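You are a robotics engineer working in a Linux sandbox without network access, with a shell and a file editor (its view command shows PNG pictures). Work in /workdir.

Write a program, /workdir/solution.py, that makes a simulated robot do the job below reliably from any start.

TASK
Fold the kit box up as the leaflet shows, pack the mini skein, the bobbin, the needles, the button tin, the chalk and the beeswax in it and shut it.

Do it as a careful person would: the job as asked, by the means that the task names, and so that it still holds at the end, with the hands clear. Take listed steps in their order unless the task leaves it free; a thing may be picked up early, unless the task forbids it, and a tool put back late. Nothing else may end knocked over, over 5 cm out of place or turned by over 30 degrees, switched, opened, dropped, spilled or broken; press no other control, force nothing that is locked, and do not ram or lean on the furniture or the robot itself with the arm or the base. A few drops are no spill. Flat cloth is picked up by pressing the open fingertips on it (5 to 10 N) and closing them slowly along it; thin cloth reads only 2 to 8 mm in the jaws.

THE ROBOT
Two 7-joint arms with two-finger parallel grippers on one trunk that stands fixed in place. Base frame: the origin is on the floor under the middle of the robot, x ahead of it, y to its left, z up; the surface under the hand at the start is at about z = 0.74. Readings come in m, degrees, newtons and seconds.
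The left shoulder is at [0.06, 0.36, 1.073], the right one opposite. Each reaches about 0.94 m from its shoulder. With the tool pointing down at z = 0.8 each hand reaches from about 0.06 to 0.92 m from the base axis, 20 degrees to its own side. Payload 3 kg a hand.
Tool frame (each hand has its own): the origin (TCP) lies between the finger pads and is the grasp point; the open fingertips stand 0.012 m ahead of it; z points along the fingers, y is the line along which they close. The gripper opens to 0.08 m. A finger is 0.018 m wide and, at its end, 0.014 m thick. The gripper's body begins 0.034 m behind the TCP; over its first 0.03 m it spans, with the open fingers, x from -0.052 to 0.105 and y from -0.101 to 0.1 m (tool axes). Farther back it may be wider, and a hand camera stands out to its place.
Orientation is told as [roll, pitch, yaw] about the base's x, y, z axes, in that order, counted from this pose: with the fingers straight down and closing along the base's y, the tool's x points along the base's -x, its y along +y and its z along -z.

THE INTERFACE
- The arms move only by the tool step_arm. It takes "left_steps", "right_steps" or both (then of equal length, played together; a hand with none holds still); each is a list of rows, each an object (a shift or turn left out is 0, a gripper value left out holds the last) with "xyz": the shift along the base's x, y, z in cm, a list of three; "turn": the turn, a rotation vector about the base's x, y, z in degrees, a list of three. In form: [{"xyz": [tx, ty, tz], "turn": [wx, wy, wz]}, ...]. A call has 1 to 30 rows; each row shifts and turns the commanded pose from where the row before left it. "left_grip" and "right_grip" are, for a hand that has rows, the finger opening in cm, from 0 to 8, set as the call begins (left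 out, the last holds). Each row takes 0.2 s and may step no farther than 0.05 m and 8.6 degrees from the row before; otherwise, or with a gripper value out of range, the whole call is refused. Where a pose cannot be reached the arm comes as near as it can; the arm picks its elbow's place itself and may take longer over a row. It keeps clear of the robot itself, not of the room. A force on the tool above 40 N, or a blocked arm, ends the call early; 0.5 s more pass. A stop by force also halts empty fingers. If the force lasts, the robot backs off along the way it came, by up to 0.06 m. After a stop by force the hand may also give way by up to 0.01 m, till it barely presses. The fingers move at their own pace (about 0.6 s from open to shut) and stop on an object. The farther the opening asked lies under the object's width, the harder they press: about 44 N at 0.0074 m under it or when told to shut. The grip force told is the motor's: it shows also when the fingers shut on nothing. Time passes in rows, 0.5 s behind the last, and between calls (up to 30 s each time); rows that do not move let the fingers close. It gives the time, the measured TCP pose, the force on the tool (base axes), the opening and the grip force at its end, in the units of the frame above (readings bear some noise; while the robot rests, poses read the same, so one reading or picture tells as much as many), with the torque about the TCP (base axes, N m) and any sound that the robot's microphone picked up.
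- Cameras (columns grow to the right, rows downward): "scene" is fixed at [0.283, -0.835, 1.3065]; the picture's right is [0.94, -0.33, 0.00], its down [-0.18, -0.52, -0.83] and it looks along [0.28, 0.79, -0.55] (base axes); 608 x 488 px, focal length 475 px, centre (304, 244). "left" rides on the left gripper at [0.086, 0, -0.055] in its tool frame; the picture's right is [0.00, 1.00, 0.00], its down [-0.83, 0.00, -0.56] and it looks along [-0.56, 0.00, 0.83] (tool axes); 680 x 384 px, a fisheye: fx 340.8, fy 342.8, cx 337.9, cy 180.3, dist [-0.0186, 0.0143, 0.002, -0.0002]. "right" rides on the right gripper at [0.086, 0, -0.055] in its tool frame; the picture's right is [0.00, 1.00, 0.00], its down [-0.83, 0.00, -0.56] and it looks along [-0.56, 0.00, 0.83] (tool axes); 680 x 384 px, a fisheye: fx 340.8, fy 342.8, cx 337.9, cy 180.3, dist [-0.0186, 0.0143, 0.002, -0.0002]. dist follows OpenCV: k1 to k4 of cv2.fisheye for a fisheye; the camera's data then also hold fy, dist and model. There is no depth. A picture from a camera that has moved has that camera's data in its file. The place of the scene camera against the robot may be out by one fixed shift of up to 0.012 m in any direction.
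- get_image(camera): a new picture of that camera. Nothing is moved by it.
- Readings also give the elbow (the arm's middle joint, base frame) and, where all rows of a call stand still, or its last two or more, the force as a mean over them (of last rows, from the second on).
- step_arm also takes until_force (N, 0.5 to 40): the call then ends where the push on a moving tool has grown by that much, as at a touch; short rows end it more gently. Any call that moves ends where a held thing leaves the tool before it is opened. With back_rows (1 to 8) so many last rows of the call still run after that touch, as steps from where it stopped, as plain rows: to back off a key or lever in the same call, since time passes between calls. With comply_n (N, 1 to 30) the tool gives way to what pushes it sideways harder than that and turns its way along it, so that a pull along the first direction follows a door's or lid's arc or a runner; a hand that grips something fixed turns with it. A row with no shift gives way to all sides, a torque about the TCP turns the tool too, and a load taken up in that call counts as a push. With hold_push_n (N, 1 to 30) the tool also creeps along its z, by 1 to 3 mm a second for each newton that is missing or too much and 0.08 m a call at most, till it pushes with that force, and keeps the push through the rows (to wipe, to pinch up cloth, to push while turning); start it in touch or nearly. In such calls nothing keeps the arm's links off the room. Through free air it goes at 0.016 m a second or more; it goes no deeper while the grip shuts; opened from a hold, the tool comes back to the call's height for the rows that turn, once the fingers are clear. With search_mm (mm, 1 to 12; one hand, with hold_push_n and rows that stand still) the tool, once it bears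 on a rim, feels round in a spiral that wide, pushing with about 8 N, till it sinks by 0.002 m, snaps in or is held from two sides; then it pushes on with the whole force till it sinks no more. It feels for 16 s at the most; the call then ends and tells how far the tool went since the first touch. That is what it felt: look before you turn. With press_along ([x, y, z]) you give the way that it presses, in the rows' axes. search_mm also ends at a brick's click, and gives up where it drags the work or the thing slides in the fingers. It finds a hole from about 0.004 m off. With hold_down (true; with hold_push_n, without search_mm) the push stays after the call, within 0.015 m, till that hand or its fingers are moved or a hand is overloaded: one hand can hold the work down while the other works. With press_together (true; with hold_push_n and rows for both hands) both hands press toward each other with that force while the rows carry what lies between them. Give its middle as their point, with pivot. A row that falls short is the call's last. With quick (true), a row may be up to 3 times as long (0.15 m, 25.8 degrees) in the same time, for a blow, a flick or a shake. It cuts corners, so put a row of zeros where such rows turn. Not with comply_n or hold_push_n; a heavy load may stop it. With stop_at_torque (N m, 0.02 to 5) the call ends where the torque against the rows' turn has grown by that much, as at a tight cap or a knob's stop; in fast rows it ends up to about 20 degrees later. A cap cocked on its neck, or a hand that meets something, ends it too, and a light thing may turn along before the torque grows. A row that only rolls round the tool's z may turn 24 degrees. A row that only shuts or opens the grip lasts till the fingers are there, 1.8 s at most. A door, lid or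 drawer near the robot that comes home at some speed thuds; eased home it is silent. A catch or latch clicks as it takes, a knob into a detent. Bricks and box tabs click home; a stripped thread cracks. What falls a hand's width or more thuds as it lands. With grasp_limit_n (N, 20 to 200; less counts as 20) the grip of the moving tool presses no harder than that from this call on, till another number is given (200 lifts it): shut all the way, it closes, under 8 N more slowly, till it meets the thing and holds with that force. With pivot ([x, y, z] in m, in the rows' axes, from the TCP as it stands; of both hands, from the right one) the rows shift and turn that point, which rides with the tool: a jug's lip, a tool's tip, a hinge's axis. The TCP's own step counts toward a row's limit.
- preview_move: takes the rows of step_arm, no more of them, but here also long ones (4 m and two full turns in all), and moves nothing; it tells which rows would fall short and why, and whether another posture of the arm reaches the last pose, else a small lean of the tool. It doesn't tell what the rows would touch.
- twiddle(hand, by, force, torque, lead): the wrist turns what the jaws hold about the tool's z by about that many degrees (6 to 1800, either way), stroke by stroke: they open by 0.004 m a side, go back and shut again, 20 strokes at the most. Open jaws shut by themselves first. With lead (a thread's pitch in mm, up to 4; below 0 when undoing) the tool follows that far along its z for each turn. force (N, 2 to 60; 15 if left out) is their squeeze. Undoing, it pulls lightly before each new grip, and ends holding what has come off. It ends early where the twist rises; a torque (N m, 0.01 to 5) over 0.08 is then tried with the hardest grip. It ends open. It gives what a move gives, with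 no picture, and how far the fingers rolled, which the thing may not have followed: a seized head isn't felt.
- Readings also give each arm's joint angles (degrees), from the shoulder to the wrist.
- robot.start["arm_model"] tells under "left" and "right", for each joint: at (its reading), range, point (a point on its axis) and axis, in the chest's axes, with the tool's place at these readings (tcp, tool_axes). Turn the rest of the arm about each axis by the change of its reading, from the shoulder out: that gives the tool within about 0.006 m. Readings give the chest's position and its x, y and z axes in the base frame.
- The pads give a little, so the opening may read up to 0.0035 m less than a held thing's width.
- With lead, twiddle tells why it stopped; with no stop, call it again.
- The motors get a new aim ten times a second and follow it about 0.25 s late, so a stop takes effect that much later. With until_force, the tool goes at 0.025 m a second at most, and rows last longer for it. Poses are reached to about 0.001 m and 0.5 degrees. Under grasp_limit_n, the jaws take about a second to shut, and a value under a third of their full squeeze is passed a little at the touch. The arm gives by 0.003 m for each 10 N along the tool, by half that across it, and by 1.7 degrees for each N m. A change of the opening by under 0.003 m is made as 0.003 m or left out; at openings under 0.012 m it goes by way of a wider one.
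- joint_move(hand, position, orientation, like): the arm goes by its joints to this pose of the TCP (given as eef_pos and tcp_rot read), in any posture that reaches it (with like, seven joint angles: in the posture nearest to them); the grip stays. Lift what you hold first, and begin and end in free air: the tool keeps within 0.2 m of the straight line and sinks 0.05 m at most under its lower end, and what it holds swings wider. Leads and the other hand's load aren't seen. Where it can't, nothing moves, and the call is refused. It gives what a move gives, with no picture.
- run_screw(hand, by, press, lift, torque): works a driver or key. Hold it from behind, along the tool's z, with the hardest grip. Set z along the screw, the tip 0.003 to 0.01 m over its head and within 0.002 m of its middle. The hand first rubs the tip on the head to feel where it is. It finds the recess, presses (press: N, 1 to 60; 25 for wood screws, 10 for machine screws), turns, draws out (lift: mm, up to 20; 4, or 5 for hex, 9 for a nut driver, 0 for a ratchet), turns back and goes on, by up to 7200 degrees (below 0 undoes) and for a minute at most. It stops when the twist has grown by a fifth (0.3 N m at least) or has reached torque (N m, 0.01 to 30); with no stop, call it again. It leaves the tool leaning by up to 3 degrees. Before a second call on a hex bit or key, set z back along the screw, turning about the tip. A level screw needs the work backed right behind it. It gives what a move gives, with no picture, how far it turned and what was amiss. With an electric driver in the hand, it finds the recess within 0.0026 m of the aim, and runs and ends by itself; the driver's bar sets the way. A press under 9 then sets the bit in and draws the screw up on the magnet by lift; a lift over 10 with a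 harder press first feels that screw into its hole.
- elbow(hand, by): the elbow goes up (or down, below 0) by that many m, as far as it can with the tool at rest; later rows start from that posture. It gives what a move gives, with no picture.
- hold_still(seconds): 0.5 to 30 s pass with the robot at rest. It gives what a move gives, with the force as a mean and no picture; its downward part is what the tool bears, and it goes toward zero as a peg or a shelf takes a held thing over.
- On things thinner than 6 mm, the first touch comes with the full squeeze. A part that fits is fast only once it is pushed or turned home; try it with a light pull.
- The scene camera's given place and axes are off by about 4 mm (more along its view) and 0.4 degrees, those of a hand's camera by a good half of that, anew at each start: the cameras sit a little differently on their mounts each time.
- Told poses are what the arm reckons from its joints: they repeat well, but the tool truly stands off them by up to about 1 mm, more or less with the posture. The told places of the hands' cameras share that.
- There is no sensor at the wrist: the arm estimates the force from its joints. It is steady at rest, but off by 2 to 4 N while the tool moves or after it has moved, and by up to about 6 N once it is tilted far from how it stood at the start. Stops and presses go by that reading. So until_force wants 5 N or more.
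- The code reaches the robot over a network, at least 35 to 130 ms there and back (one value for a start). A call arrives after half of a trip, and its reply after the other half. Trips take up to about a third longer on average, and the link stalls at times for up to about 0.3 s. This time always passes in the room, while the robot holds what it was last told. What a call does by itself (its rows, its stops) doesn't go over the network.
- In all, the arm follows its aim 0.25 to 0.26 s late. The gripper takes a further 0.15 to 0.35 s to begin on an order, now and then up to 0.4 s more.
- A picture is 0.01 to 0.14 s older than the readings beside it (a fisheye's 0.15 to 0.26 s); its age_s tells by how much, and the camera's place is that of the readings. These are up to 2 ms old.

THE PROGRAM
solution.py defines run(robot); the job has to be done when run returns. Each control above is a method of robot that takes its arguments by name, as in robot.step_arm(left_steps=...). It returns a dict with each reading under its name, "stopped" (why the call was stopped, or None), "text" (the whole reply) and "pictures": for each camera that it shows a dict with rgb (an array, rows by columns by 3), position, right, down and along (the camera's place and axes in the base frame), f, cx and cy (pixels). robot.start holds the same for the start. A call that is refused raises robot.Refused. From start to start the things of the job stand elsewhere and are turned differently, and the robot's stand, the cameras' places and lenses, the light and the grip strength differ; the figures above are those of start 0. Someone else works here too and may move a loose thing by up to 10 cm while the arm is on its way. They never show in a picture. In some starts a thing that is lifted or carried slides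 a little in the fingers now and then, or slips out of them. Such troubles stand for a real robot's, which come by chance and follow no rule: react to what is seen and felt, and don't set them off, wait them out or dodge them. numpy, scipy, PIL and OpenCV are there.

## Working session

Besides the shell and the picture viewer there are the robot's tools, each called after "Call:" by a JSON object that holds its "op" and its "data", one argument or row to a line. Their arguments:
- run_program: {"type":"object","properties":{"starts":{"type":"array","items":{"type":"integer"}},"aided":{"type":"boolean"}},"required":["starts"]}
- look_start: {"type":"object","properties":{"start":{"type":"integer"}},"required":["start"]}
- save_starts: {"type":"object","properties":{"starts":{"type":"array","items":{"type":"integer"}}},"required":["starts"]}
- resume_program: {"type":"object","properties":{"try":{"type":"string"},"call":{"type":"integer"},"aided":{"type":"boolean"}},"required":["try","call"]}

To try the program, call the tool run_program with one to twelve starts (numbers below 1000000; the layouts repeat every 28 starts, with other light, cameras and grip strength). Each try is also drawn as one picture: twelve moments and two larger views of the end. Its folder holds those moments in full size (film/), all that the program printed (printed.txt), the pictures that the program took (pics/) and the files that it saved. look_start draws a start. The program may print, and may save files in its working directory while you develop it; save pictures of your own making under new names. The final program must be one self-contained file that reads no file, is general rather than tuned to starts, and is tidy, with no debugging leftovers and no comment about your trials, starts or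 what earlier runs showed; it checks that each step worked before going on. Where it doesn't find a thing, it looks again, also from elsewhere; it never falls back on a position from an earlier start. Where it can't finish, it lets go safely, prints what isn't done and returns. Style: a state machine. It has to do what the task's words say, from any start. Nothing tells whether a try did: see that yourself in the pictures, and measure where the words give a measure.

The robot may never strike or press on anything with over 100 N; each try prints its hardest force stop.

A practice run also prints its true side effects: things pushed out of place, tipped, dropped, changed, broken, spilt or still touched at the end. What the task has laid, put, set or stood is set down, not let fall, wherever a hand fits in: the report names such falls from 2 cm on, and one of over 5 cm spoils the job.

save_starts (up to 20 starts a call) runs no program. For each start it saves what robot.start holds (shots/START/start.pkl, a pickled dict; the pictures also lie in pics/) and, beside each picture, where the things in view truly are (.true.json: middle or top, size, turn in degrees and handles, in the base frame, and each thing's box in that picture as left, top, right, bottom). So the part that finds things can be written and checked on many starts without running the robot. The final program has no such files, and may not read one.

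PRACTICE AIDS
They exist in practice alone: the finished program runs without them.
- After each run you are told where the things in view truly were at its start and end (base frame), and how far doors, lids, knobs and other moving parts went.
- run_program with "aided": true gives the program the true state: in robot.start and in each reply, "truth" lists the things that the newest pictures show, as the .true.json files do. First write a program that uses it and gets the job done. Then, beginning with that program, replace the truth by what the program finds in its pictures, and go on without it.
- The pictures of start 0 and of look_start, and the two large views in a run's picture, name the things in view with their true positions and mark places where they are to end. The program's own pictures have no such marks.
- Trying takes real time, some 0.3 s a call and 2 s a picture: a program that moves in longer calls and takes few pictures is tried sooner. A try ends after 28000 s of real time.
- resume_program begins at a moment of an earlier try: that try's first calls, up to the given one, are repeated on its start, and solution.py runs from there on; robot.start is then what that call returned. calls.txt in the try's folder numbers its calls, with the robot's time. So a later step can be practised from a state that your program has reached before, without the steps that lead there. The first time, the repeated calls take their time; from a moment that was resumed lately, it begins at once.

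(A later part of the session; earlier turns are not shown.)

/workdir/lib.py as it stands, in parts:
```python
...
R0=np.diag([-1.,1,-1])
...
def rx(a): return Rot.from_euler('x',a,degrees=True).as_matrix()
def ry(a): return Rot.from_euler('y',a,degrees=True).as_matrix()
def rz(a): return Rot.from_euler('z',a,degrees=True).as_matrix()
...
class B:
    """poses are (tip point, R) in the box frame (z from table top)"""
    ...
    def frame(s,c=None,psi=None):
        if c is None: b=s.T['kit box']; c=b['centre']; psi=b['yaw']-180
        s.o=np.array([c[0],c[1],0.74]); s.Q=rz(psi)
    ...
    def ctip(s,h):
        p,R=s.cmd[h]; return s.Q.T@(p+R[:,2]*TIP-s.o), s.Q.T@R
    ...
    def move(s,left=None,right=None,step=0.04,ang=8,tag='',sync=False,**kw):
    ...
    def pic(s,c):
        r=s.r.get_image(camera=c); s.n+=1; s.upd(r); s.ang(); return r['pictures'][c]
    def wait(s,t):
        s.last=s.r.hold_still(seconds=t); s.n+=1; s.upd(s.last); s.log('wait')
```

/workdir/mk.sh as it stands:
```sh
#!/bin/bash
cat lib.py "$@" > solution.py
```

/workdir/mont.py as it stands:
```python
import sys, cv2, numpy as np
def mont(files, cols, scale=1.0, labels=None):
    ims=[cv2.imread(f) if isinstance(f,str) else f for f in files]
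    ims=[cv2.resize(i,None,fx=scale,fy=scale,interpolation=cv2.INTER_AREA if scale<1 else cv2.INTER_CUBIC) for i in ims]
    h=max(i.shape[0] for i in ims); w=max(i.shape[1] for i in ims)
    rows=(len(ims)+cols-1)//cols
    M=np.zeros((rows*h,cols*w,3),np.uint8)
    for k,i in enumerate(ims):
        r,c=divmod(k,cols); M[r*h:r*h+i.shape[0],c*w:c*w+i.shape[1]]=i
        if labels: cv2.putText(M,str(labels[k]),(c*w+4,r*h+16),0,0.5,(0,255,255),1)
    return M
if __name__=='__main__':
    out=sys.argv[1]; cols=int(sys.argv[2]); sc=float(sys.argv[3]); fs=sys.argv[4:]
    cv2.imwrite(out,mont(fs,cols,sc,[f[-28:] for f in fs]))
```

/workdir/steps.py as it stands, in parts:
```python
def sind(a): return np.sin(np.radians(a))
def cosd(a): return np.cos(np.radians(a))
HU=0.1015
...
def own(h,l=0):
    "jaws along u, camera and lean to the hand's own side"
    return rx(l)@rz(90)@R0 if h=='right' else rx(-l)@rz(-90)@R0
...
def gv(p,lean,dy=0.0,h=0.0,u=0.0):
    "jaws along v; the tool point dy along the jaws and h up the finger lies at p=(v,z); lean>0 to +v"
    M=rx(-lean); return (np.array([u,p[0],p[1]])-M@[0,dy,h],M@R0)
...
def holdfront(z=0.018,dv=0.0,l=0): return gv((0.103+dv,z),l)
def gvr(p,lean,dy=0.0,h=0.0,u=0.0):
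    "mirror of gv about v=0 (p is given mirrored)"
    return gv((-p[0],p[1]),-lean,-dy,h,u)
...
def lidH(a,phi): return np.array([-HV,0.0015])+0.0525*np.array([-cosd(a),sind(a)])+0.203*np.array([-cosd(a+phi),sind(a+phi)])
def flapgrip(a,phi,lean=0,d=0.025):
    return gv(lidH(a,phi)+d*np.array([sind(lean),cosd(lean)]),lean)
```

Call:
{"op": "resume_program", "data": {
  "try": "038_start5",
  "call": 150,
  "aided": true
}}

```text
start 5: the program ran to its end; ended at 509 s after 14 calls; force stops 0; side effects: kit front is still touched; kit inner is still touched; picture: runs/039_start5/film.png
truly, at the start (base frame, m): kit box middle [0.52, -0.049, 0.741], turned -178.0 degrees; mini skein middle [0.419, 0.186, 0.75], turned 85.0 degrees; kit box inside top [0.52, -0.051, 0.743], turned -178.0 degrees; bobbin middle [0.54, 0.451, 0.75], turned 163.0 degrees; needles middle [0.577, 0.351, 0.748], turned 84.0 degrees; button tin middle [0.641, 0.221, 0.749], turned 156.0 degrees; chalk middle [0.461, 0.264, 0.748], turned 158.0 degrees; beeswax middle [0.628, 0.452, 0.748], turned 153.0 degrees; kit box front wall middle [0.516, 0.084, 0.741], turned to -0.0 degrees (shut 90.0, open 0.0); kit box wall top middle [0.516, 0.114, 0.741], turned to -0.0 degrees (shut 90.0, open 0.0); kit box inner wall middle [0.515, 0.143, 0.741], turned to 0.0 degrees (shut 90.0, open 0.0); kit box left front ear middle [0.644, 0.087, 0.741], turned to -0.0 degrees (shut 90.0, open 0.0); kit box left side middle [0.648, -0.046, 0.741], turned to 0.0 degrees (shut 90.0, open 0.0); kit box right front ear middle [0.389, 0.08, 0.741], turned to -0.0 degrees (shut 90.0, open 0.0); kit box right side middle [0.392, -0.053, 0.741], turned to 0.0 degrees (shut 90.0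, open 0.0); kit box back wall middle [0.524, -0.182, 0.741], turned to -0.0 degrees (shut 90.0, open 0.0)
truly, at the end (base frame, m): kit box middle [0.522, 0.028, 0.741], turned -178.0 degrees; mini skein middle [0.419, 0.186, 0.75], turned 85.0 degrees; kit box inside top [0.522, 0.026, 0.743], turned -178.0 degrees; button tin middle [0.641, 0.221, 0.749], turned 156.0 degrees; chalk middle [0.461, 0.264, 0.748], turned 158.0 degrees; kit box inner wall middle [0.519, 0.128, 0.77], turned to 104.1 degrees (shut 90.0, open 0.0); kit box front wall middle [0.518, 0.135, 0.768], turned to 89.8 degrees (shut 90.0, open 0.0); kit box wall top middle [0.519, 0.131, 0.795], turned to 76.1 degrees (shut 90.0, open 0.0); kit box left front ear middle [0.591, 0.134, 0.768], turned to 89.6 degrees (shut 90.0, open 0.0); kit box right front ear middle [0.446, 0.129, 0.768], turned to 89.6 degrees (shut 90.0, open 0.0); kit box left side middle [0.624, 0.032, 0.768], turned to 89.5 degrees (shut 90.0, open 0.0); kit box right side middle [0.421, 0.024, 0.768], turned to 89.8 degrees (shut 90.0, open 0.0); kit box lid flap middle [0.535, -0.349, 0.766], turned to 45.8 degrees (shut 90.0, open 0.0); kit box right back ear middle [0.454, -0.077, 0.768], turned to 92.2 degrees (shut 90.0, open 0.0); kit box left back ear middle [0.598, -0.072, 0.768], turned to 90.5 degrees (shut 90.0, open 0.0); kit box back wall middle [0.527, -0.105, 0.742], turned to 1.8 degrees (shut 90.0, open 0.0)
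truly, parts that move: kit box front wall turns from 90 (shut) to 0 (open) degrees: -0 at the start, -0 to 90.5 on the way, 89.8 at the end; kit box wall top turns from 90 (shut) to 0 (open) degrees: -0 at the start, -0 to 80 on the way, 76.1 at the end; kit box inner wall turns from 90 (shut) to 0 (open) degrees: 0 at the start, 0 to 104.1 on the way, 104.1 at the end; kit box left front ear turns from 90 (shut) to 0 (open) degrees: -0 at the start, -0 to 90 on the way, 89.6 at the end; kit box left side turns from 90 (shut) to 0 (open) degrees: 0 at the start, 0 to 89.6 on the way, 89.5 at the end; kit box right front ear turns from 90 (shut) to 0 (open) degrees: -0 at the start, -0 to 89.6 on the way, 89.6 at the end; kit box right side turns from 90 (shut) to 0 (open) degrees: 0 at the start, 0 to 89.9 on the way, 89.8 at the end; kit box back wall turns from 90 (shut) to 0 (open) degrees: -0 at the start, -0 to 1.8 on the way, 1.8 at the end
#1  R -0.2,-371.9,26.5 F0,-2,1 w79.8 || -0,0,2 y-178 t0 LS=90 RS=90 LFE=90 FW=90 WT=77 IW=103 LW=1 RW=1 FL=51
#2 pinch R 0.3,-361.9,26.7 F0.3,-4.2,2.9 w2.5 || -0,1,1 y-178 t0 LS=90 RS=90 LFE=90 FW=90 WT=77 IW=104 LW=1 RW=1 FL=90
#3 a20 R -0.2,-335.4,139.2 F0.0,-3.6,0.6 w2.5 || -0,0,2 y-178 t0 LS=90 RS=90 LFE=90 FW=90 WT=77 IW=104 LID=14 LW=1 RW=1 FL=61
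#4 a50 R -0.2,-247.6,238.6 F-0.3,-3.4,0.5 w2.5 || -0,0,2 y-178 t0 LS=90 RS=90 LFE=90 FW=90 WT=77 IW=104 LID=15 LW=1 RW=1 FL=31
#5 a90 R -0.2,-78.3,279.9 F0.1,-2.4,1.4 w2.5 || -0,0,1 y-178 t0 LS=90 RS=90 LFE=90 FW=90 WT=76 IW=104 LID=13 LW=1 RW=1 FL=-9
     || -0,0,1 y-178 t0 LS=90 RS=90 LFE=90 FW=90 WT=76 IW=104 LID=13 LW=1 RW=1 FL=-9
#7 wait L 0.2,103.7,18.2 F-1.6,-0.5,1.6 w9.2 R -0.2,-78.3,280.0 F0.2,-2.4,1.0 w2.5 || -0,0,1 y-178 t0 LS=90 RS=90 LFE=90 FW=90 WT=76 IW=104 LID=13 LW=1 RW=1 FL=-9
#9 down R 0.6,-362.0,26.8 F-0.5,-4.7,1.9 w2.5 || -0,1,1 y-178 t0 LS=90 RS=90 LFE=90 FW=90 WT=76 IW=104 LW=1 RW=1 FL=90
#10 wait L 0.0,104.2,18.2 F-1.6,1.5,1.2 w9.2 R 0.5,-362.0,26.8 F-0.1,-4.4,1.0 w2.5 || -0,1,1 y-178 t0 LS=90 RS=90 LFE=90 FW=90 WT=76 IW=104 LW=1 RW=1 FL=90
#11 open R 0.3,-362.0,26.2 F-0.4,-2.3,0.9 w79.8 || -0,0,1 y-178 t0 LS=90 RS=90 LFE=90 FW=90 WT=76 IW=104 LW=1 RW=1 FL=46
#12 up R 0.5,-371.9,226.7 F0,-2,-0 w79.8 || -0,0,2 y-178 t0 LS=90 RS=90 LFE=90 LBE=90 RBE=92 FW=90 WT=76 IW=104 BW=2 FL=46
#13 wait L 0.2,103.6,18.2 F-0.9,-1.8,1.2 w9.2 R 0.4,-372.1,226.6 F-0.3,-2.2,-0.2 w79.8 || -0,0,1 y-178 t0 LS=90 RS=90 LFE=90 LBE=90 RBE=92 FW=90 WT=76 IW=104 BW=2 FL=46
     || -0,0,1 y-178 t0 LS=90 RS=90 LFE=90 LBE=90 RBE=92 FW=90 WT=76 IW=104 BW=2 FL=46
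```

```bash
cd /workdir
cat >> steps.py <<'EOF'
SG={'left':1,'right':-1}; OTHER={'left':'right','right':'left'}
def tool(yaw=0,lu=0,lv=0): return rx(-lv)@ry(lu)@rz(yaw)@R0
def panel(b,s,P,hinge,Wd,v0,first,over,hold):
    F=OTHER[P]; h=SG[P]; E=hinge+Wd
    def mv(p,f,**k):
        k={ {'pg':P+'_grip','fg':F+'_grip'}.get(n,n):v for n,v in k.items()}
        return b.move(**{P:p,F:f},**k)
    def lift(u,z,a,l=10):
        M=rx(-h*l)@ry(-s*a)
        return (np.array([s*u,v0,z+0.009*sind(l)])+M@[-s*0.04,0,0],tool(-90*h,-s*a,h*l))
    def fen(gap,z):
        if first: return (np.array([-s*(E+0.009+gap),v0,0.014*sind(17)+z]),tool(0,0,-h*17))
        return (np.array([-s*(hinge+0.0015+0.009+gap),v0,0.007+(z if z>0.01 else 0)]),tool(0,-s*12,0))
    def push(u,z): return (np.array([s*(u+0.009),v0,z]),tool(0,0,0))
    mv([lift(E+0.011,0.15,-3),lift(E+0.008,0.1,-3),lift(E+0.008,0.008,-3)],[fen(0.012,0.15),fen(0.012,0.08),fen(0.012,0.008)],pg=8,fg=0 if first else 8,tag='above')
    mv([lift(E+0.006,0.0003,-3),lift(E-0.001,0.0003,-3)],[fen(0.009,-0.0005),fen(-0.001,-0.0005)],step=0.004)
    L=[fen(-0.007,-0.004)]; U=E-0.0075
    mv([lift(U,0.0003,-3)]*3,L*3,step=0.004,tag='squeeze')
    W=[]
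    for A in (3,6,9,12,15,18,21,25,30,35,40,45,50,55,55):
        z=Wd*sind(A)+0.0003; u=U-Wd*(1-cosd(A))-0.0015*sind(A)+0.004*max(0,A-20)/35
        lean=np.degrees(np.arcsin((z-0.0035)/0.094)) if z>0.0035 else np.degrees(np.arcsin((z-0.0035)/0.08))
        W.append(lift(u,z-0.002*A/55,min(lean,5)))
    mv(W,L,step=0.01,tag='lift')
    L=[fen(-0.001,-0.002)]
    mv([lift(E-0.009,0.68*Wd,0),lift(E+0.001,0.05,0),push(E+0.004,0.045),push(E+0.004,0.006)],L,step=0.02,tag='release')
    L=[fen(-0.003,-0.003)]
    W=[push(hinge+Wd*cosd(A)-0.002,max(0.006,Wd*sind(A)-0.017)) for A in (25,30,40,50,60,70,80)]
    mv(W,L,step=0.01,tag='up')
    r=Wd-0.012
    W=[push(hinge+r*cosd(A)-0.0005*sind(A),0.0015+r*sind(A)-0.0005*cosd(A)) for A in np.linspace(90,over,8)]
    mv(W+[W[-1]]*2,L,step=0.01,tag='over')
    if hold: b.wait(hold)
    mv(W[::-1]+[push(hinge+0.024,r),push(hinge+0.024,0.1)],[fen(0.005,0.002)]*9+[fen(0.012,0.08)],step=0.02,tag='back')
    b.wait(3)
EOF
cat > e.py <<'EOF'
def main(robot):
    b=B(robot); b.frame([0.5225,0.028],2)
    b.move(left=[holdfront()]*3+[holdfront(0.12)],right=[(np.array([0.1,-0.3,0.2]),R0)],left_grip=4,grasp_limit_n=200)
    b.move(left=[(np.array([-0.1,-0.1,0.15]),own('left',10))])
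    panel(b,-1,'left',0.097,0.045,-0.26,True,160,3); b.pic('scene')
    panel(b,1,'right',0.097,0.045,-0.26,False,160,3); b.pic('scene')
EOF
./mk.sh steps.py e.py; tail -1 runs/039_start5/calls.txt
```

```text
164 509.4 s get_image
```

Call:
{"op": "resume_program", "data": {
  "try": "039_start5",
  "call": 164,
  "aided": true
}}

```text
start 5: the program ran to its end; ended at 575 s after 24 calls; force stops 0; side effects: none; picture: runs/040_start5/film.png
truly, at the start (base frame, m): kit box middle [0.52, -0.049, 0.741], turned -178.0 degrees; mini skein middle [0.419, 0.186, 0.75], turned 85.0 degrees; kit box inside top [0.52, -0.051, 0.743], turned -178.0 degrees; bobbin middle [0.54, 0.451, 0.75], turned 163.0 degrees; needles middle [0.577, 0.351, 0.748], turned 84.0 degrees; button tin middle [0.641, 0.221, 0.749], turned 156.0 degrees; chalk middle [0.461, 0.264, 0.748], turned 158.0 degrees; beeswax middle [0.628, 0.452, 0.748], turned 153.0 degrees; kit box front wall middle [0.516, 0.084, 0.741], turned to -0.0 degrees (shut 90.0, open 0.0); kit box wall top middle [0.516, 0.114, 0.741], turned to -0.0 degrees (shut 90.0, open 0.0); kit box inner wall middle [0.515, 0.143, 0.741], turned to 0.0 degrees (shut 90.0, open 0.0); kit box left front ear middle [0.644, 0.087, 0.741], turned to -0.0 degrees (shut 90.0, open 0.0); kit box left side middle [0.648, -0.046, 0.741], turned to 0.0 degrees (shut 90.0, open 0.0); kit box right front ear middle [0.389, 0.08, 0.741], turned to -0.0 degrees (shut 90.0, open 0.0); kit box right side middle [0.392, -0.053, 0.741], turned to 0.0 degrees (shut 90.0, open 0.0); kit box back wall middle [0.524, -0.182, 0.741], turned to -0.0 degrees (shut 90.0, open 0.0)
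truly, at the end (base frame, m): kit box middle [0.508, 0.034, 0.741], turned -178.0 degrees; mini skein middle [0.419, 0.186, 0.75], turned 85.0 degrees; kit box inside top [0.508, 0.032, 0.743], turned -178.0 degrees; bobbin middle [0.54, 0.451, 0.75], turned 163.0 degrees; needles middle [0.577, 0.351, 0.748], turned 84.0 degrees; button tin middle [0.641, 0.221, 0.749], turned 156.0 degrees; chalk middle [0.461, 0.264, 0.748], turned 158.0 degrees; beeswax middle [0.628, 0.452, 0.748], turned 153.0 degrees; kit box right lid wing middle [0.422, -0.234, 0.765], turned to 95.3 degrees (shut 90.0, open 0.0); kit box left lid wing middle [0.635, -0.227, 0.744], turned to 0.9 degrees (shut 90.0, open 0.0); kit box lid middle [0.517, -0.227, 0.744], turned to -0.1 degrees (shut 90.0, open 0.0); kit box lid flap middle [0.521, -0.344, 0.761], turned to 45.1 degrees (shut 90.0, open 0.0); kit box back wall middle [0.512, -0.099, 0.742], turned to 0.9 degrees (shut 90.0, open 0.0); kit box left back ear middle [0.584, -0.067, 0.768], turned to 90.3 degrees (shut 90.0, open 0.0); kit box right side middle [0.406, 0.03, 0.768], turned to 89.7 degrees (shut 90.0, open 0.0); kit box left side middle [0.609, 0.037, 0.768], turned to 89.4 degrees (shut 90.0, open 0.0)
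truly, parts that move: kit box front wall turns from 90 (shut) to 0 (open) degrees: -0 at the start, -0 to 90 on the way, 89.7 at the end; kit box wall top turns from 90 (shut) to 0 (open) degrees: -0 at the start, -0 to 77 on the way, 74.7 at the end; kit box inner wall turns from 90 (shut) to 0 (open) degrees: 0 at the start, 0 to 104.3 on the way, 104.3 at the end; kit box left front ear turns from 90 (shut) to 0 (open) degrees: -0 at the start, -0 to -0 on the way, -0 at the end; kit box left side turns from 90 (shut) to 0 (open) degrees: 0 at the start, 0 to 89.6 on the way, 89.4 at the end; kit box right front ear turns from 90 (shut) to 0 (open) degrees: -0 at the start, -0 to 89.6 on the way, 89.6 at the end; kit box right side turns from 90 (shut) to 0 (open) degrees: 0 at the start, 0 to 89.8 on the way, 89.7 at the end; kit box back wall turns from 90 (shut) to 0 (open) degrees: -0 at the start, -0 to 1.7 on the way, 0.9 at the end
 RBE=92 LW=1 RW=2 FL=46
#6 lift L -82.0,-261.5,34.5 F-11,-1,7 w80.1 R 149.1,-260.9,4.1 F13,-3,5 || -3,-1,2 y-178 t0 RS=90 LBE=90 RBE=92 LW=2 RW=60 FL=46
#7 release L -154.5,-259.5,6.0 F0,-2,2 w80.1 R 149.1,-260.8,4.0 F-3,-2,6 || -0,0,1 y-178 t0 RS=90 LBE=90 RBE=92 BW=1 LW=1 RW=27 FL=46
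#8 up L -112.6,-260.0,28.5 F-7,-4,6 w80.1 R 149.4,-260.8,4.0 F3,-2,6 || -1,0,2 y-178 t0 RS=90 LBE=90 RBE=92 LW=2 RW=84 FL=46
#9 over L -75.6,-260.5,14.6 F-6.8,-1.7,5.4 w80.1 R 150.8,-261.0,4.0 F7.6,-1.5,4.7 || 1,-0,2 y-178 t0 RS=90 LBE=90 RBE=92 LW=2 RW=157 FL=46
#10 wait L -75.6,-260.5,14.5 F-6.5,-2.1,5.4 w80.1 R 150.7,-261.0,4.0 F7.6,-1.5,4.7 || 1,-0,2 y-178 t0 RS=90 LBE=90 RBE=92 LW=2 RW=158 FL=46
#11 back L -129.5,-259.3,99.4 F-0,-2,2 w80.1 R 162.4,-259.8,83.8 F0,-1,-1 || 2,3,1 y-177 t0 RS=90 LBE=90 RBE=92 LW=1 RW=91 FL=46
#12 wait L -129.5,-259.5,99.8 F-0.3,-2.1,1.4 w80.1 R 162.5,-259.7,84.2 F0.8,-1.2,0.1 || 2,3,1 y-177 t0 RS=90 LBE=90 RBE=92 LW=1 RW=91 FL=46
     || 2,3,1 y-177 t0 RS=90 LBE=90 RBE=92 LW=1 RW=91 FL=46
#14 above L -118.2,-259.1,6.3 F-1,-3,4 w80.1 R 109.9,-260.4,12.1 F0,-1,0 w79.5 || 2,3,1 y-177 t0 RS=90 LBE=90 RBE=92 LW=1 RW=91 FL=46
#15  L -106.9,-259.5,6.1 F-3,-2,3 w80.1 R 101.9,-260.8,4.5 F3,-2,0 w80.1 || 1,4,1 y-178 t0 RS=90 LBE=90 RBE=92 LW=1 RW=91 FL=46
#16 squeeze L -105.5,-260.4,6.0 F-12.0,-2.3,3.5 w80.1 R 98.5,-261.3,5.4 F12.2,-2.2,-0.4 w80.1 || -2,4,2 y-178 t0 RS=90 LBE=90 RBE=92 LW=1 RW=124 FL=46
#17 lift L -101.4,-260.5,8.0 F-6,-3,6 w80.1 R 79.6,-259.9,33.4 F5,-2,0 w80.1 || -17,6,15 y-179 t8 LS=89 LBE=90 RBE=92 LW=3 RW=171 FL=45
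#18 release L -104.4,-260.0,9.6 F-1,-3,7 w79.8 R 154.1,-260.4,5.6 F-1,-1,-0 w79.5 || -16,6,2 y-179 t0 RS=90 LBE=90 RBE=92 LW=1 RW=157 FL=45
#19 up L -103.6,-260.2,9.0 F-2,-3,5 w80.1 R 111.2,-260.3,27.6 F-0,-2,0 w79.5 || -16,6,2 y-179 t0 LS=89 LBE=90 RBE=92 LW=1 RW=159 FL=45
#20 over L -103.5,-260.2,9.0 F-2.3,-3.4,5.4 w80.1 R 74.3,-260.2,13.0 F0.5,-2.4,0.5 w79.5 || -16,6,2 y-179 t0 LS=89 LBE=90 RBE=92 LW=1 RW=159 FL=45
#21 wait L -103.5,-260.2,9.0 F-2.3,-3.4,5.4 w80.1 R 74.4,-260.1,13.1 F0.5,-2.7,0.4 w79.5 || -16,6,2 y-179 t0 LS=89 LBE=90 RBE=92 LW=1 RW=159 FL=45
#22 back L -118.7,-259.2,86.1 F0,-2,1 w80.1 R 129.3,-260.4,100.1 F0,-3,0 w79.5 || -14,7,1 y-178 t0 RS=90 LBE=90 RBE=92 BW=1 LW=1 RW=95 FL=45
#23 wait L -118.7,-259.5,86.3 F0.3,-1.8,0.8 w80.1 R 129.4,-260.3,100.1 F-0.1,-2.8,0.6 w79.5 || -14,7,1 y-178 t0 RS=90 LBE=90 RBE=92 BW=1 LW=1 RW=95 FL=45
     || -14,7,1 y-178 t0 RS=90 LBE=90 RBE=92 BW=1 LW=1 RW=95 FL=45
```

```bash
cd /workdir; cat runs/040_start5/calls.txt | tail -14 | head -4
python3 - <<'EOF'
s=open('steps.py').read()
s=s.replace("v0,0.007+(z if z>0.01 else 0)]),tool(0,-s*12,0))","v0,0.001+z]),tool(0,-s*6,0))")
open('steps.py','w').write(s)
EOF
cat > e.py <<'EOF'
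def main(robot):
    b=B(robot); b.frame()
    panel(b,1,'right',0.097,0.045,-0.26,False,163,3); b.pic('scene')
EOF
./mk.sh steps.py e.py
```

```text
175 540.5 s step_arm
176 544.1 s hold_still
177 544.3 s get_image
178 548.5 s step_arm
```

Call:
{"op": "resume_program", "data": {
  "try": "040_start5",
  "call": 177,
  "aided": true
}}

```text
start 5: the program ran to its end; ended at 575 s after 11 calls; force stops 0; side effects: none; picture: runs/041_start5/film.png
truly, at the start (base frame, m): kit box middle [0.52, -0.049, 0.741], turned -178.0 degrees; mini skein middle [0.419, 0.186, 0.75], turned 85.0 degrees; kit box inside top [0.52, -0.051, 0.743], turned -178.0 degrees; bobbin middle [0.54, 0.451, 0.75], turned 163.0 degrees; needles middle [0.577, 0.351, 0.748], turned 84.0 degrees; button tin middle [0.641, 0.221, 0.749], turned 156.0 degrees; chalk middle [0.461, 0.264, 0.748], turned 158.0 degrees; beeswax middle [0.628, 0.452, 0.748], turned 153.0 degrees; kit box front wall middle [0.516, 0.084, 0.741], turned to -0.0 degrees (shut 90.0, open 0.0); kit box wall top middle [0.516, 0.114, 0.741], turned to -0.0 degrees (shut 90.0, open 0.0); kit box inner wall middle [0.515, 0.143, 0.741], turned to 0.0 degrees (shut 90.0, open 0.0); kit box left front ear middle [0.644, 0.087, 0.741], turned to -0.0 degrees (shut 90.0, open 0.0); kit box left side middle [0.648, -0.046, 0.741], turned to 0.0 degrees (shut 90.0, open 0.0); kit box right front ear middle [0.389, 0.08, 0.741], turned to -0.0 degrees (shut 90.0, open 0.0); kit box right side middle [0.392, -0.053, 0.741], turned to 0.0 degrees (shut 90.0, open 0.0); kit box back wall middle [0.524, -0.182, 0.741], turned to -0.0 degrees (shut 90.0, open 0.0)
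truly, at the end (base frame, m): kit box middle [0.523, 0.032, 0.741], turned -178.0 degrees; mini skein middle [0.419, 0.186, 0.75], turned 85.0 degrees; kit box inside top [0.523, 0.03, 0.743], turned -178.0 degrees; bobbin middle [0.54, 0.451, 0.75], turned 163.0 degrees; needles middle [0.577, 0.351, 0.748], turned 84.0 degrees; button tin middle [0.641, 0.221, 0.749], turned 156.0 degrees; chalk middle [0.461, 0.264, 0.748], turned 158.0 degrees; beeswax middle [0.628, 0.452, 0.748], turned 153.0 degrees; kit box right lid wing middle [0.436, -0.237, 0.763], turned to 90.9 degrees (shut 90.0, open 0.0); kit box left lid wing middle [0.628, -0.229, 0.763], turned to 93.1 degrees (shut 90.0, open 0.0); kit box lid middle [0.532, -0.229, 0.742], turned to -0.0 degrees (shut 90.0, open 0.0); kit box right back ear middle [0.454, -0.073, 0.768], turned to 92.1 degrees (shut 90.0, open 0.0); kit box lid flap middle [0.537, -0.346, 0.757], turned to 45.4 degrees (shut 90.0, open 0.0); kit box left back ear middle [0.599, -0.068, 0.768], turned to 90.4 degrees (shut 90.0, open 0.0); kit box back wall middle [0.528, -0.101, 0.742], turned to 0.0 degrees (shut 90.0, open 0.0); kit box right side middle [0.421, 0.028, 0.768], turned to 89.7 degrees (shut 90.0, open 0.0)
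truly, parts that move: kit box front wall turns from 90 (shut) to 0 (open) degrees: -0 at the start, -0 to 89.8 on the way, 89.7 at the end; kit box wall top turns from 90 (shut) to 0 (open) degrees: -0 at the start, -0 to 76.1 on the way, 74.7 at the end; kit box inner wall turns from 90 (shut) to 0 (open) degrees: 0 at the start, 0 to 104.3 on the way, 104.3 at the end; kit box left front ear turns from 90 (shut) to 0 (open) degrees: -0 at the start, -0 to 89.6 on the way, 89.6 at the end; kit box left side turns from 90 (shut) to 0 (open) degrees: 0 at the start, 0 to 89.5 on the way, 89.5 at the end; kit box right front ear turns from 90 (shut) to 0 (open) degrees: -0 at the start, -0 to 89.6 on the way, 89.6 at the end; kit box right side turns from 90 (shut) to 0 (open) degrees: 0 at the start, 0 to 89.8 on the way, 89.7 at the end; kit box back wall turns from 90 (shut) to 0 (open) degrees: -0 at the start, -0 to 1.7 on the way, 0 at the end
#1 above L -119.7,-259.2,10.3 F-1,-3,4 w80.1 R 109.6,-260.4,11.6 F-0,-2,0 w79.5 || 0,0,1 y-177 t0 RS=90 LBE=90 RBE=92 LW=1 RW=91 FL=46
#2  L -107.3,-259.4,1.3 F-0,-2,3 w80.1 R 101.5,-260.9,4.5 F3,-2,3 w79.8 || 0,0,1 y-177 t0 RS=90 LBE=90 RBE=92 LW=1 RW=91 FL=46
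#3 squeeze L -108.2,-261.2,0.5 F-14.5,0.7,10.6 w80.1 R 99.9,-261.6,5.9 F14.6,-3.2,0.0 w80.1 || -2,-2,2 y-177 t0 RS=90 LBE=90 RBE=92 LW=1 RW=91 FL=46
#4 lift L -112.1,-262.1,0.4 F-15,-3,4 w80.1 R 84.4,-261.3,37.0 F13,-3,2 w80.1 || -6,-3,6 y-177 t3 RS=90 LBE=90 RBE=92 LW=40 RW=98 FL=45
#5 release L -107.3,-259.5,0.6 F-2,-4,6 w79.8 R 154.8,-260.2,5.8 F-0,-1,-0 w79.5 || 1,-1,1 y-177 t0 RS=90 LBE=90 RBE=92 LW=25 RW=91 FL=45
#6 up L -107.4,-259.6,0.5 F-6,-1,9 w80.1 R 112.9,-260.1,29.3 F5,-3,4 w79.5 || 0,0,2 y-177 t0 RS=90 LBE=90 RBE=92 LW=82 RW=91 FL=45
#7 over L -107.4,-259.6,0.5 F-6.5,-1.0,8.8 w80.1 R 75.1,-259.9,13.9 F3.6,-4.0,4.1 w79.5 || 0,0,2 y-177 t0 RS=90 LBE=90 RBE=92 LW=161 RW=91 FL=45
#8 wait L -107.4,-259.6,0.5 F-6.5,-1.0,8.8 w80.1 R 75.0,-259.9,13.7 F4.1,-4.0,3.5 w79.5 || 0,0,2 y-177 t0 RS=90 LBE=90 RBE=92 LW=161 RW=91 FL=45
#9 back L -119.7,-258.2,80.8 F0,-2,1 w80.1 R 129.6,-260.0,99.6 F-0,-2,-0 w79.5 || -1,1,1 y-178 t0 RS=90 LBE=90 RBE=92 LW=93 RW=91 FL=45
#10 wait L -119.7,-258.7,81.2 F0.2,-2.2,1.2 w80.1 R 129.7,-260.0,99.4 F-0.2,-2.1,0.5 w79.5 || -1,1,1 y-178 t0 RS=90 LBE=90 RBE=92 LW=93 RW=91 FL=45
     || -1,1,1 y-178 t0 RS=90 LBE=90 RBE=92 LW=93 RW=91 FL=45
```

```bash
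cd /workdir; tail -1 runs/041_start5/calls.txt
cat >> steps.py <<'EOF'
def holdside(z=0.025,v=0.075,l=15): return (np.array([-HU,v,z]),own('left',l))
def lidpush(a,phi,s=0.183,lean=-30):
    "closed right fingers behind the lid"
    t=a+phi; H=lidH(a,phi); d=np.array([-cosd(t),sind(t)]); n=np.array([-sind(t),-cosd(t)])
    f=np.array([sind(lean),cosd(lean)]); x=np.array([cosd(lean),-sind(lean)])
    if t<90+lean: p=H+0.002*n-0.011*x-0.02*f
    else: p=H-(0.203-s)*d+(0.002+0.009*abs(x@n))*n
    return (np.array([0,p[0],p[1]]),tool(90,0,lean))
EOF
cat > e.py <<'EOF'
def main(robot):
    b=B(robot); b.frame()
    b.move(left=[(np.array([-0.1,-0.2,0.12]),holdside()[1]),holdside(0.1),holdside()],right=[gvr((0.41,0.1),0,0.04),gvr((0.41,0.015),0,0.04)],left_grip=4,right_grip=8,tag='at')
    b.move(left=[holdside()]*4,left_grip=0,tag='pinch')
    H=0.362
    W=[gvr((H+0.045*cosd(A)-0.001,max(0.004,0.045*sind(A)-0.015)),0,0.04) for A in (45,50,60,70,80)]
    b.move(right=W,step=0.008,tag='up')
    r=0.034
    W=[gvr((H+r*cosd(A)-0.0005*sind(A),0.0015+r*sind(A)-0.0005*cosd(A)),0,0.04) for A in np.linspace(90,160,8)]
    b.move(right=W+W[-1:]*2,step=0.008,tag='over'); b.wait(3)
    p,R=flapgrip(0,0)
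    b.move(right=W[::-1]+[(p,R)],step=0.02,tag='release'); b.pic('right')
    b.move(right=[(p,R)]*5,right_grip=0,tag='pinch')
    b.move(right=[flapgrip(a,8*min(1,a/10),a) for a in np.linspace(0,40,9)[1:]]+[flapgrip(40,8,40)]*2,step=0.02,tag='a40')
    b.wait(2)
    b.move(right=[flapgrip(a,3,a) for a in (35,30,25,20)],step=0.02,tag='a20')
    b.move(right=[flapgrip(20,3,20)]*3+[flapgrip(20,3,20,0.09)],right_grip=4,tag='free')
    b.pic('scene')
    p,R=lidpush(10,0)
    b.move(right=[(p+[0,-0.03,0.14],R),(p+[0,-0.03,0],R),(p,R)],right_grip=0,tag='under')
    b.move(right=[lidpush(a,5) for a in range(10,91,10)],step=0.02,tag='90'); b.pic('scene')
    b.move(right=[lidpush(90,f,np.interp(f,[10,40],[0.183,0.14])) for f in (10,20,30,40,40,40)],step=0.02,tag='130'); b.pic('scene')
    b.move(left=[holdside()]*3+[holdside(0.07,0.1),holdside(0.12,0.25)],left_grip=4,tag='free')
    for f in (50,60,70,75,80,85,90):
        b.move(right=[lidpush(90,f,0.14,np.interp(f,[40,90],[-30,-10]))]*3,step=0.01,tag=f'{f}')
    b.wait(10); b.pic('scene')
    p,R=b.ctip('right')
    b.move(right=[(p+[0,-0.05,0.15],R)],tag='off'); b.wait(2); b.wait(10); b.pic('scene')
EOF
./mk.sh steps.py e.py
```

```text
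188 575.0 s get_image
```

Call:
{"op": "resume_program", "data": {
  "try": "041_start5",
  "call": 188,
  "aided": true
}}

```text
start 5: the program ran to its end; ended at 660 s after 32 calls; force stops 0; side effects: none; picture: runs/042_start5/film.png
truly, at the start (base frame, m): kit box middle [0.52, -0.049, 0.741], turned -178.0 degrees; mini skein middle [0.419, 0.186, 0.75], turned 85.0 degrees; kit box inside top [0.52, -0.051, 0.743], turned -178.0 degrees; bobbin middle [0.54, 0.451, 0.75], turned 163.0 degrees; needles middle [0.577, 0.351, 0.748], turned 84.0 degrees; button tin middle [0.641, 0.221, 0.749], turned 156.0 degrees; chalk middle [0.461, 0.264, 0.748], turned 158.0 degrees; beeswax middle [0.628, 0.452, 0.748], turned 153.0 degrees; kit box front wall middle [0.516, 0.084, 0.741], turned to -0.0 degrees (shut 90.0, open 0.0); kit box wall top middle [0.516, 0.114, 0.741], turned to -0.0 degrees (shut 90.0, open 0.0); kit box inner wall middle [0.515, 0.143, 0.741], turned to 0.0 degrees (shut 90.0, open 0.0); kit box left front ear middle [0.644, 0.087, 0.741], turned to -0.0 degrees (shut 90.0, open 0.0); kit box left side middle [0.648, -0.046, 0.741], turned to 0.0 degrees (shut 90.0, open 0.0); kit box right front ear middle [0.389, 0.08, 0.741], turned to -0.0 degrees (shut 90.0, open 0.0); kit box right side middle [0.392, -0.053, 0.741], turned to 0.0 degrees (shut 90.0, open 0.0); kit box back wall middle [0.524, -0.182, 0.741], turned to -0.0 degrees (shut 90.0, open 0.0)
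truly, at the end (base frame, m): kit box middle [0.523, 0.037, 0.741], turned -179.0 degrees; mini skein middle [0.419, 0.186, 0.75], turned 85.0 degrees; kit box inside top [0.523, 0.035, 0.743], turned -179.0 degrees; needles middle [0.577, 0.351, 0.748], turned 84.0 degrees; button tin middle [0.641, 0.221, 0.749], turned 156.0 degrees; chalk middle [0.461, 0.264, 0.748], turned 158.0 degrees; beeswax middle [0.628, 0.452, 0.748], turned 153.0 degrees; kit box wall top middle [0.52, 0.14, 0.795], turned to 74.5 degrees (shut 90.0, open 0.0); kit box front wall middle [0.52, 0.144, 0.768], turned to 89.7 degrees (shut 90.0, open 0.0); kit box inner wall middle [0.52, 0.137, 0.77], turned to 104.4 degrees (shut 90.0, open 0.0); kit box right side middle [0.421, 0.034, 0.768], turned to 89.7 degrees (shut 90.0, open 0.0); kit box left side middle [0.625, 0.04, 0.768], turned to 89.3 degrees (shut 90.0, open 0.0); kit box right back ear middle [0.453, -0.067, 0.768], turned to 92.0 degrees (shut 90.0, open 0.0); kit box left back ear middle [0.598, -0.064, 0.768], turned to 90.3 degrees (shut 90.0, open 0.0); kit box back wall middle [0.526, -0.096, 0.742], turned to 0.9 degrees (shut 90.0, open 0.0); kit box lid middle [0.53, -0.224, 0.744], turned to -0.0 degrees (shut 90.0, open 0.0)
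truly, parts that move: kit box front wall turns from 90 (shut) to 0 (open) degrees: -0 at the start, -0 to 89.7 on the way, 89.7 at the end; kit box wall top turns from 90 (shut) to 0 (open) degrees: -0 at the start, -0 to 74.6 on the way, 74.5 at the end; kit box inner wall turns from 90 (shut) to 0 (open) degrees: 0 at the start, 0 to 104.4 on the way, 104.4 at the end; kit box left front ear turns from 90 (shut) to 0 (open) degrees: -0 at the start, -0 to 89.6 on the way, 89.6 at the end; kit box left side turns from 90 (shut) to 0 (open) degrees: 0 at the start, 0 to 89.5 on the way, 89.3 at the end; kit box right front ear turns from 90 (shut) to 0 (open) degrees: -0 at the start, -0 to -0 on the way, -0 at the end; kit box right side turns from 90 (shut) to 0 (open) degrees: 0 at the start, 0 to 89.7 on the way, 89.7 at the end; kit box back wall turns from 90 (shut) to 0 (open) degrees: -0 at the start, -0 to 0.9 on the way, 0.9 at the end
333.7,122.4 F-1,-4,1 w2.8 || 0,1,2 y-178 t0 RS=90 RBE=92 FW=90 WT=75 IW=104 LID=4 LW=93 RW=91 FL=87
#12 free R -0.3,-311.1,182.6 F-1,-1,0 w39.8 || 0,0,2 y-178 t0 RS=90 RBE=92 FW=90 WT=74 IW=104 LW=93 RW=91 FL=87
     || 0,0,2 y-178 t0 LS=89 RS=90 RBE=92 FW=90 WT=74 IW=104 LW=93 RW=91 FL=87
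#14 under R -0.4,-358.5,20.8 F1,-3,1 || 0,1,2 y-178 t0 LS=89 RS=90 RBE=92 FW=90 WT=74 IW=104 LW=93 RW=91 FL=124
#15 90 R 0.5,-98.9,236.0 F0,-2,0 || 0,0,2 y-178 t0 LS=89 RS=90 LBE=90 RBE=92 FW=90 WT=74 IW=104 LW=93
     || 0,0,2 y-178 t0 LS=89 RS=90 LBE=90 RBE=92 FW=90 WT=74 IW=104 LW=93
#17 130 R -0.5,-19.5,163.5 F0.1,-1.1,0.5 || 0,0,2 y-178 t0 LS=89 RS=90 LBE=90 RBE=92 FW=90 WT=74 IW=104 LW=93
     || 0,0,2 y-178 t0 LS=89 RS=90 LBE=90 RBE=92 FW=90 WT=74 IW=104 LW=93 RW=91
#19 free L -102.0,249.2,119.9 F-1,-2,2 w39.8 || 0,5,1 y-179 t0 LS=89 RS=90 LBE=90 RBE=92 FW=90 WT=74 IW=104 BW=1 LW=93 RW=91
#20 50 R 0.1,-1.1,145.7 F0.6,-1.7,0.7 || 0,5,1 y-179 t0 LS=89 RS=90 LBE=90 RBE=92 FW=90 WT=74 IW=104 BW=1 LW=93 RW=91
#21 60 R -0.1,14.4,126.0 F0.1,-1.6,0.1 || 0,5,1 y-179 t0 LS=89 RS=90 LBE=90 RBE=92 FW=90 WT=74 IW=104 BW=1 LW=93 RW=91
#22 70 R -0.1,25.5,103.7 F0.2,-1.0,-0.3 || 0,5,1 y-179 t0 LS=89 RS=90 LBE=90 RBE=92 FW=90 WT=74 IW=104 BW=1 LW=93 RW=91
#23 75 R 0.2,29.3,91.5 F0.9,-1.8,0.8 || 0,5,1 y-179 t0 LS=89 RS=90 LBE=90 RBE=92 FW=90 WT=74 IW=104 BW=1 LW=93 RW=91
#24 80 R -0.2,31.9,79.7 F0.5,-2.3,0.8 || 0,5,1 y-179 t0 LS=89 RS=90 LBE=90 RBE=92 FW=90 WT=74 IW=104 BW=1 LW=93 RW=91
#25 85 R 0.4,34.2,68.3 F-0.4,-1.7,0.9 || 0,5,1 y-179 t0 LS=89 RS=90 LBE=90 RBE=92 FW=90 WT=74 IW=104 BW=1 LW=93 RW=91
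#26 90 R 0.5,34.7,56.7 F-0.5,-1.2,0.4 || 0,5,1 y-179 t0 LS=89 RS=90 LBE=90 RBE=92 FW=90 WT=74 IW=104 BW=1 LW=93 RW=91
#27 wait L -101.8,249.2,120.2 F-1.7,-1.7,2.1 w39.8 R 0.5,34.8,56.7 F-1.0,-1.4,0.3 || 0,5,1 y-179 t0 LS=89 RS=90 LBE=90 RBE=92 FW=90 WT=74 IW=104 BW=1 LW=93 RW=91
     || 0,5,1 y-179 t0 LS=89 RS=90 LBE=90 RBE=92 FW=90 WT=74 IW=104 BW=1 LW=93 RW=91
#29 off R -0.7,-15.2,206.2 F1,-3,-1 || 0,5,1 y-179 t0 LS=89 RS=90 LBE=90 RBE=92 FW=90 WT=74 IW=104 BW=1 LW=93 RW=91
#30 wait L -101.8,249.2,120.2 F-1.9,-1.7,2.7 w39.8 R -0.7,-15.1,206.3 F0.4,-2.6,-0.7 || 0,5,1 y-179 t0 LS=89 RS=90 LBE=90 RBE=92 FW=90 WT=74 IW=104 BW=1 LW=93 RW=91
#31 wait L -101.8,249.2,120.2 F-2.0,-1.6,2.8 w39.8 R -0.7,-15.1,206.3 F0.4,-2.6,-0.7 || 0,5,1 y-179 t0 LS=89 RS=90 LBE=90 RBE=92 FW=90 WT=74 IW=104 BW=1 LW=93 RW=91
     || 0,5,1 y-179 t0 LS=89 RS=90 LBE=90 RBE=92 FW=90 WT=74 IW=104 BW=1 LW=93 RW=91
```

```bash
cd /workdir; head -15 runs/042_start5/printed.txt | cut -c1-170; python3 mont.py v/a.png 3 0.7 runs/042_start5/pics/*.png; sed -n 189,205p runs/042_start5/calls.txt | tr '\n' ';'
```

```text
#1 at L -101.9,74.8,25.5 F-2,-1,3 w40.0 R 0.3,-369.7,15.4 F-0,-2,0 w79.5 || 0,0,1 y-178 t0 RS=90 LFE=90 FW=90 WT=75 IW=104 LW=93 RW=91 FL=45
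#2 pinch L -101.6,74.6,25.1 F-2.2,-1.2,2.4 w2.8 || 0,0,2 y-178 t0 RS=90 LFE=90 FW=90 WT=75 IW=104 LW=93 RW=91 FL=45
#3 up R -0.2,-328.9,29.5 F0,-4,-0 w79.8 || 0,0,2 y-178 t0 RS=90 LFE=90 FW=90 WT=75 IW=104 LW=93 RW=91 FL=83
#4 over R 0.6,-289.5,14.9 F0.9,-3.0,3.3 w79.8 || 0,1,2 y-178 t0 RS=90 FW=90 WT=75 IW=104 LW=93 RW=91 FL=160
#5 wait L -101.7,74.8,25.1 F-1.4,-0.5,2.4 w2.8 R 0.1,-289.7,14.6 F0.7,-2.6,3.2 w79.8 || 0,1,2 y-178 t0 RS=90 FW=90 WT=75 IW=104 LW=93 RW=91 FL=160
#6 release R 0.1,-361.4,27.1 F-0,-1,-0 w79.5 || 0,0,2 y-178 t0 RS=90 LFE=90 FW=90 WT=75 IW=104 LW=93 RW=91 FL=92
     || 0,0,2 y-178 t0 RS=90 RBE=92 FW=90 WT=75 IW=104 LW=93 RW=91 FL=92
#8 pinch R 0.0,-361.7,27.1 F-0.4,-2.0,-0.2 w2.8 || 0,1,2 y-178 t0 RS=90 RBE=92 FW=90 WT=75 IW=104 LW=93 RW=91 FL=90
#9 a40 R 0.6,-265.7,205.3 F-1.9,-4.7,0.8 w2.8 || 0,1,1 y-178 t0 RS=90 RBE=92 FW=90 WT=75 IW=104 LID=7 LW=93 RW=91 FL=83
#10 wait L -101.7,75.2,25.0 F-0.3,1.9,2.2 w2.5 R 0.6,-265.7,205.3 F-1.8,-4.8,0.8 w2.8 || 0,1,1 y-178 t0 RS=90 RBE=92 FW=90 WT=75 IW=104 LID=7 LW=93 RW=91 FL=83
#11 a20 R 0.5,-333.7,122.4 F-1,-4,1 w2.8 || 0,1,2 y-178 t0 RS=90 RBE=92 FW=90 WT=75 IW=104 LID=4 LW=93 RW=91 FL=87
#12 free R -0.3,-311.1,182.6 F-1,-1,0 w39.8 || 0,0,2 y-178 t0 RS=90 RBE=92 FW=90 WT=74 IW=104 LW=93 RW=91 FL=87
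     || 0,0,2 y-178 t0 LS=89 RS=90 RBE=92 FW=90 WT=74 IW=104 LW=93 RW=91 FL=87
#14 under R -0.4,-358.5,20.8 F1,-3,1 || 0,1,2 y-178 t0 LS=89 RS=90 RBE=92 FW=90 WT=74 IW=104 LW=93 RW=91 FL=124
#15 90 R 0.5,-98.9,236.0 F0,-2,0 || 0,0,2 y-178 t0 LS=89 RS=90 LBE=90 RBE=92 FW=90 WT=74 IW=104 LW=93
189 579.9 s step_arm;190 581.7 s step_arm;191 583.8 s step_arm;192 586.6 s step_arm;193 590.2 s hold_still;194 593.1 s step_arm;195 593.2 s get_image;196 595.9 s step_arm;197 600.1 s step_arm;198 602.7 s hold_still;199 605.2 s step_arm;200 607.6 s step_arm;201 607.7 s get_image;202 612.0 s step_arm;203 617.6 s step_arm;204 617.7 s get_image;205 620.2 s step_arm;
```

View /workdir/v/a.png

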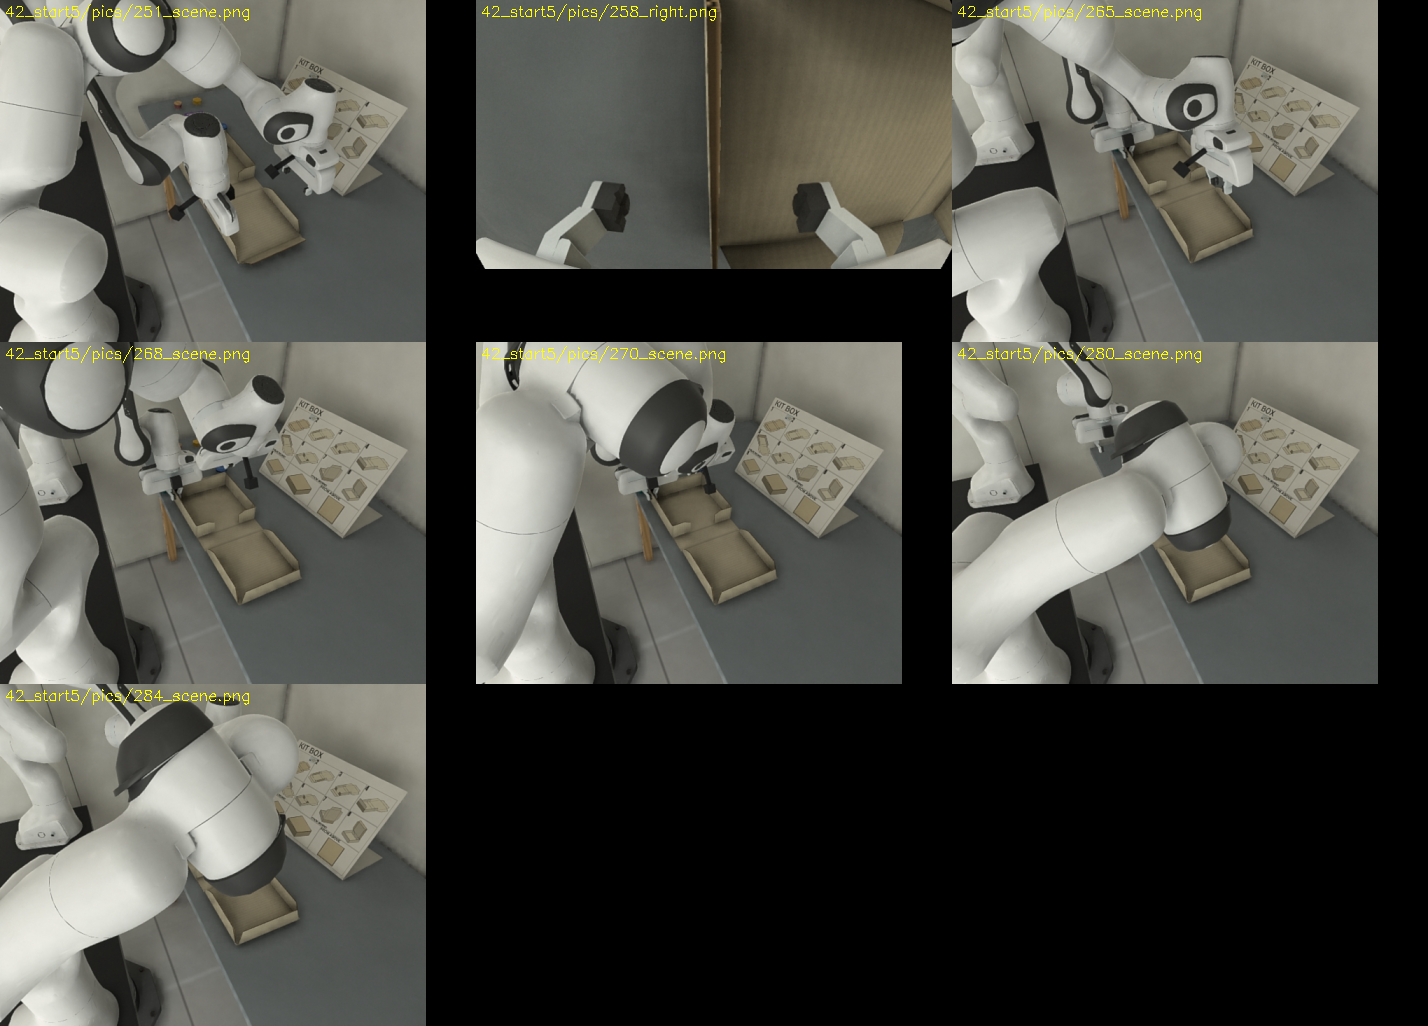

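```bash
cd /workdir
cat > e.py <<'EOF'
def main(robot):
    b=B(robot); b.frame([0.5232,0.032],2.2)
    U=-0.05
    def pad(a,phi,pre,h,lean):
        H=lidH(a,phi); t=a+phi; H=H-(pre-0.0015)*np.array([-cosd(t),sind(t)])
        return gv(H,lean,-0.04,h,u=U)
    b.move(right=[gv((-0.375,0.03),0,-0.04,u=U),gv((-0.375,0.005),0,-0.04,u=U)],step=0.02)
    b.move(right=[pad(0,0,-0.004,-0.002,0),pad(0,0,0.008,-0.002,0)]+[pad(0,0,0.008,-0.002,0)]*2,step=0.004,tag='sq')
    b.move(right=[pad(a,0,0.008,-0.002,0) for a in np.linspace(0,10,6)],step=0.02,tag='10')
    b.move(right=[pad(a,0,0.008,np.interp(a,[10,40],[-0.002,0.0]),np.interp(a,[10,40],[0,-25])) for a in np.linspace(10,40,10)],step=0.02,tag='40')
    b.move(right=[pad(a,3,np.interp(a,[40,60],[0.008,0.0]),np.interp(a,[40,60],[0.0,0.02]),-25) for a in np.linspace(40,60,6)],step=0.02,tag='60')
    b.pic('scene')
    def top(a,phi,s,lean):
        t=a+phi; d=np.array([-cosd(t),sind(t)]); n=np.array([-sind(t),-cosd(t)])
        return gv(lidH(a,phi)-(0.203-s)*d+0.0015*n,lean,-0.04,0,u=U)
    b.move(right=[top(a,4,0.183,-25) for a in (65,70,80,90)],step=0.02,tag='90')
    b.move(right=[top(90,f,np.interp(f,[4,40],[0.183,0.15]),-25) for f in (10,20,30,40,40,40)],step=0.02,tag='130'); b.pic('scene')
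EOF
./mk.sh steps.py e.py
```

```text
(no output)
```

```bash
cd /workdir; cat >> e.py <<'EOF'
    b.move(left=[holdside()]*3+[holdside(0.07,0.1),holdside(0.12,0.25)],left_grip=4,tag='free')
    for f in (55,70,75,80,85,90):
        b.move(right=[top(90,f,0.15,-20)]*3,step=0.01,tag=f'{f}')
    b.wait(10); b.pic('scene')
    p,R=b.ctip('right')
    b.move(right=[(p+[0,-0.1,0.15],R),(p+[0.1,-0.2,0.2],R)],tag='off'); b.wait(2); b.wait(10); b.pic('scene')
EOF
./mk.sh steps.py e.py
```

```text
(no output)
```

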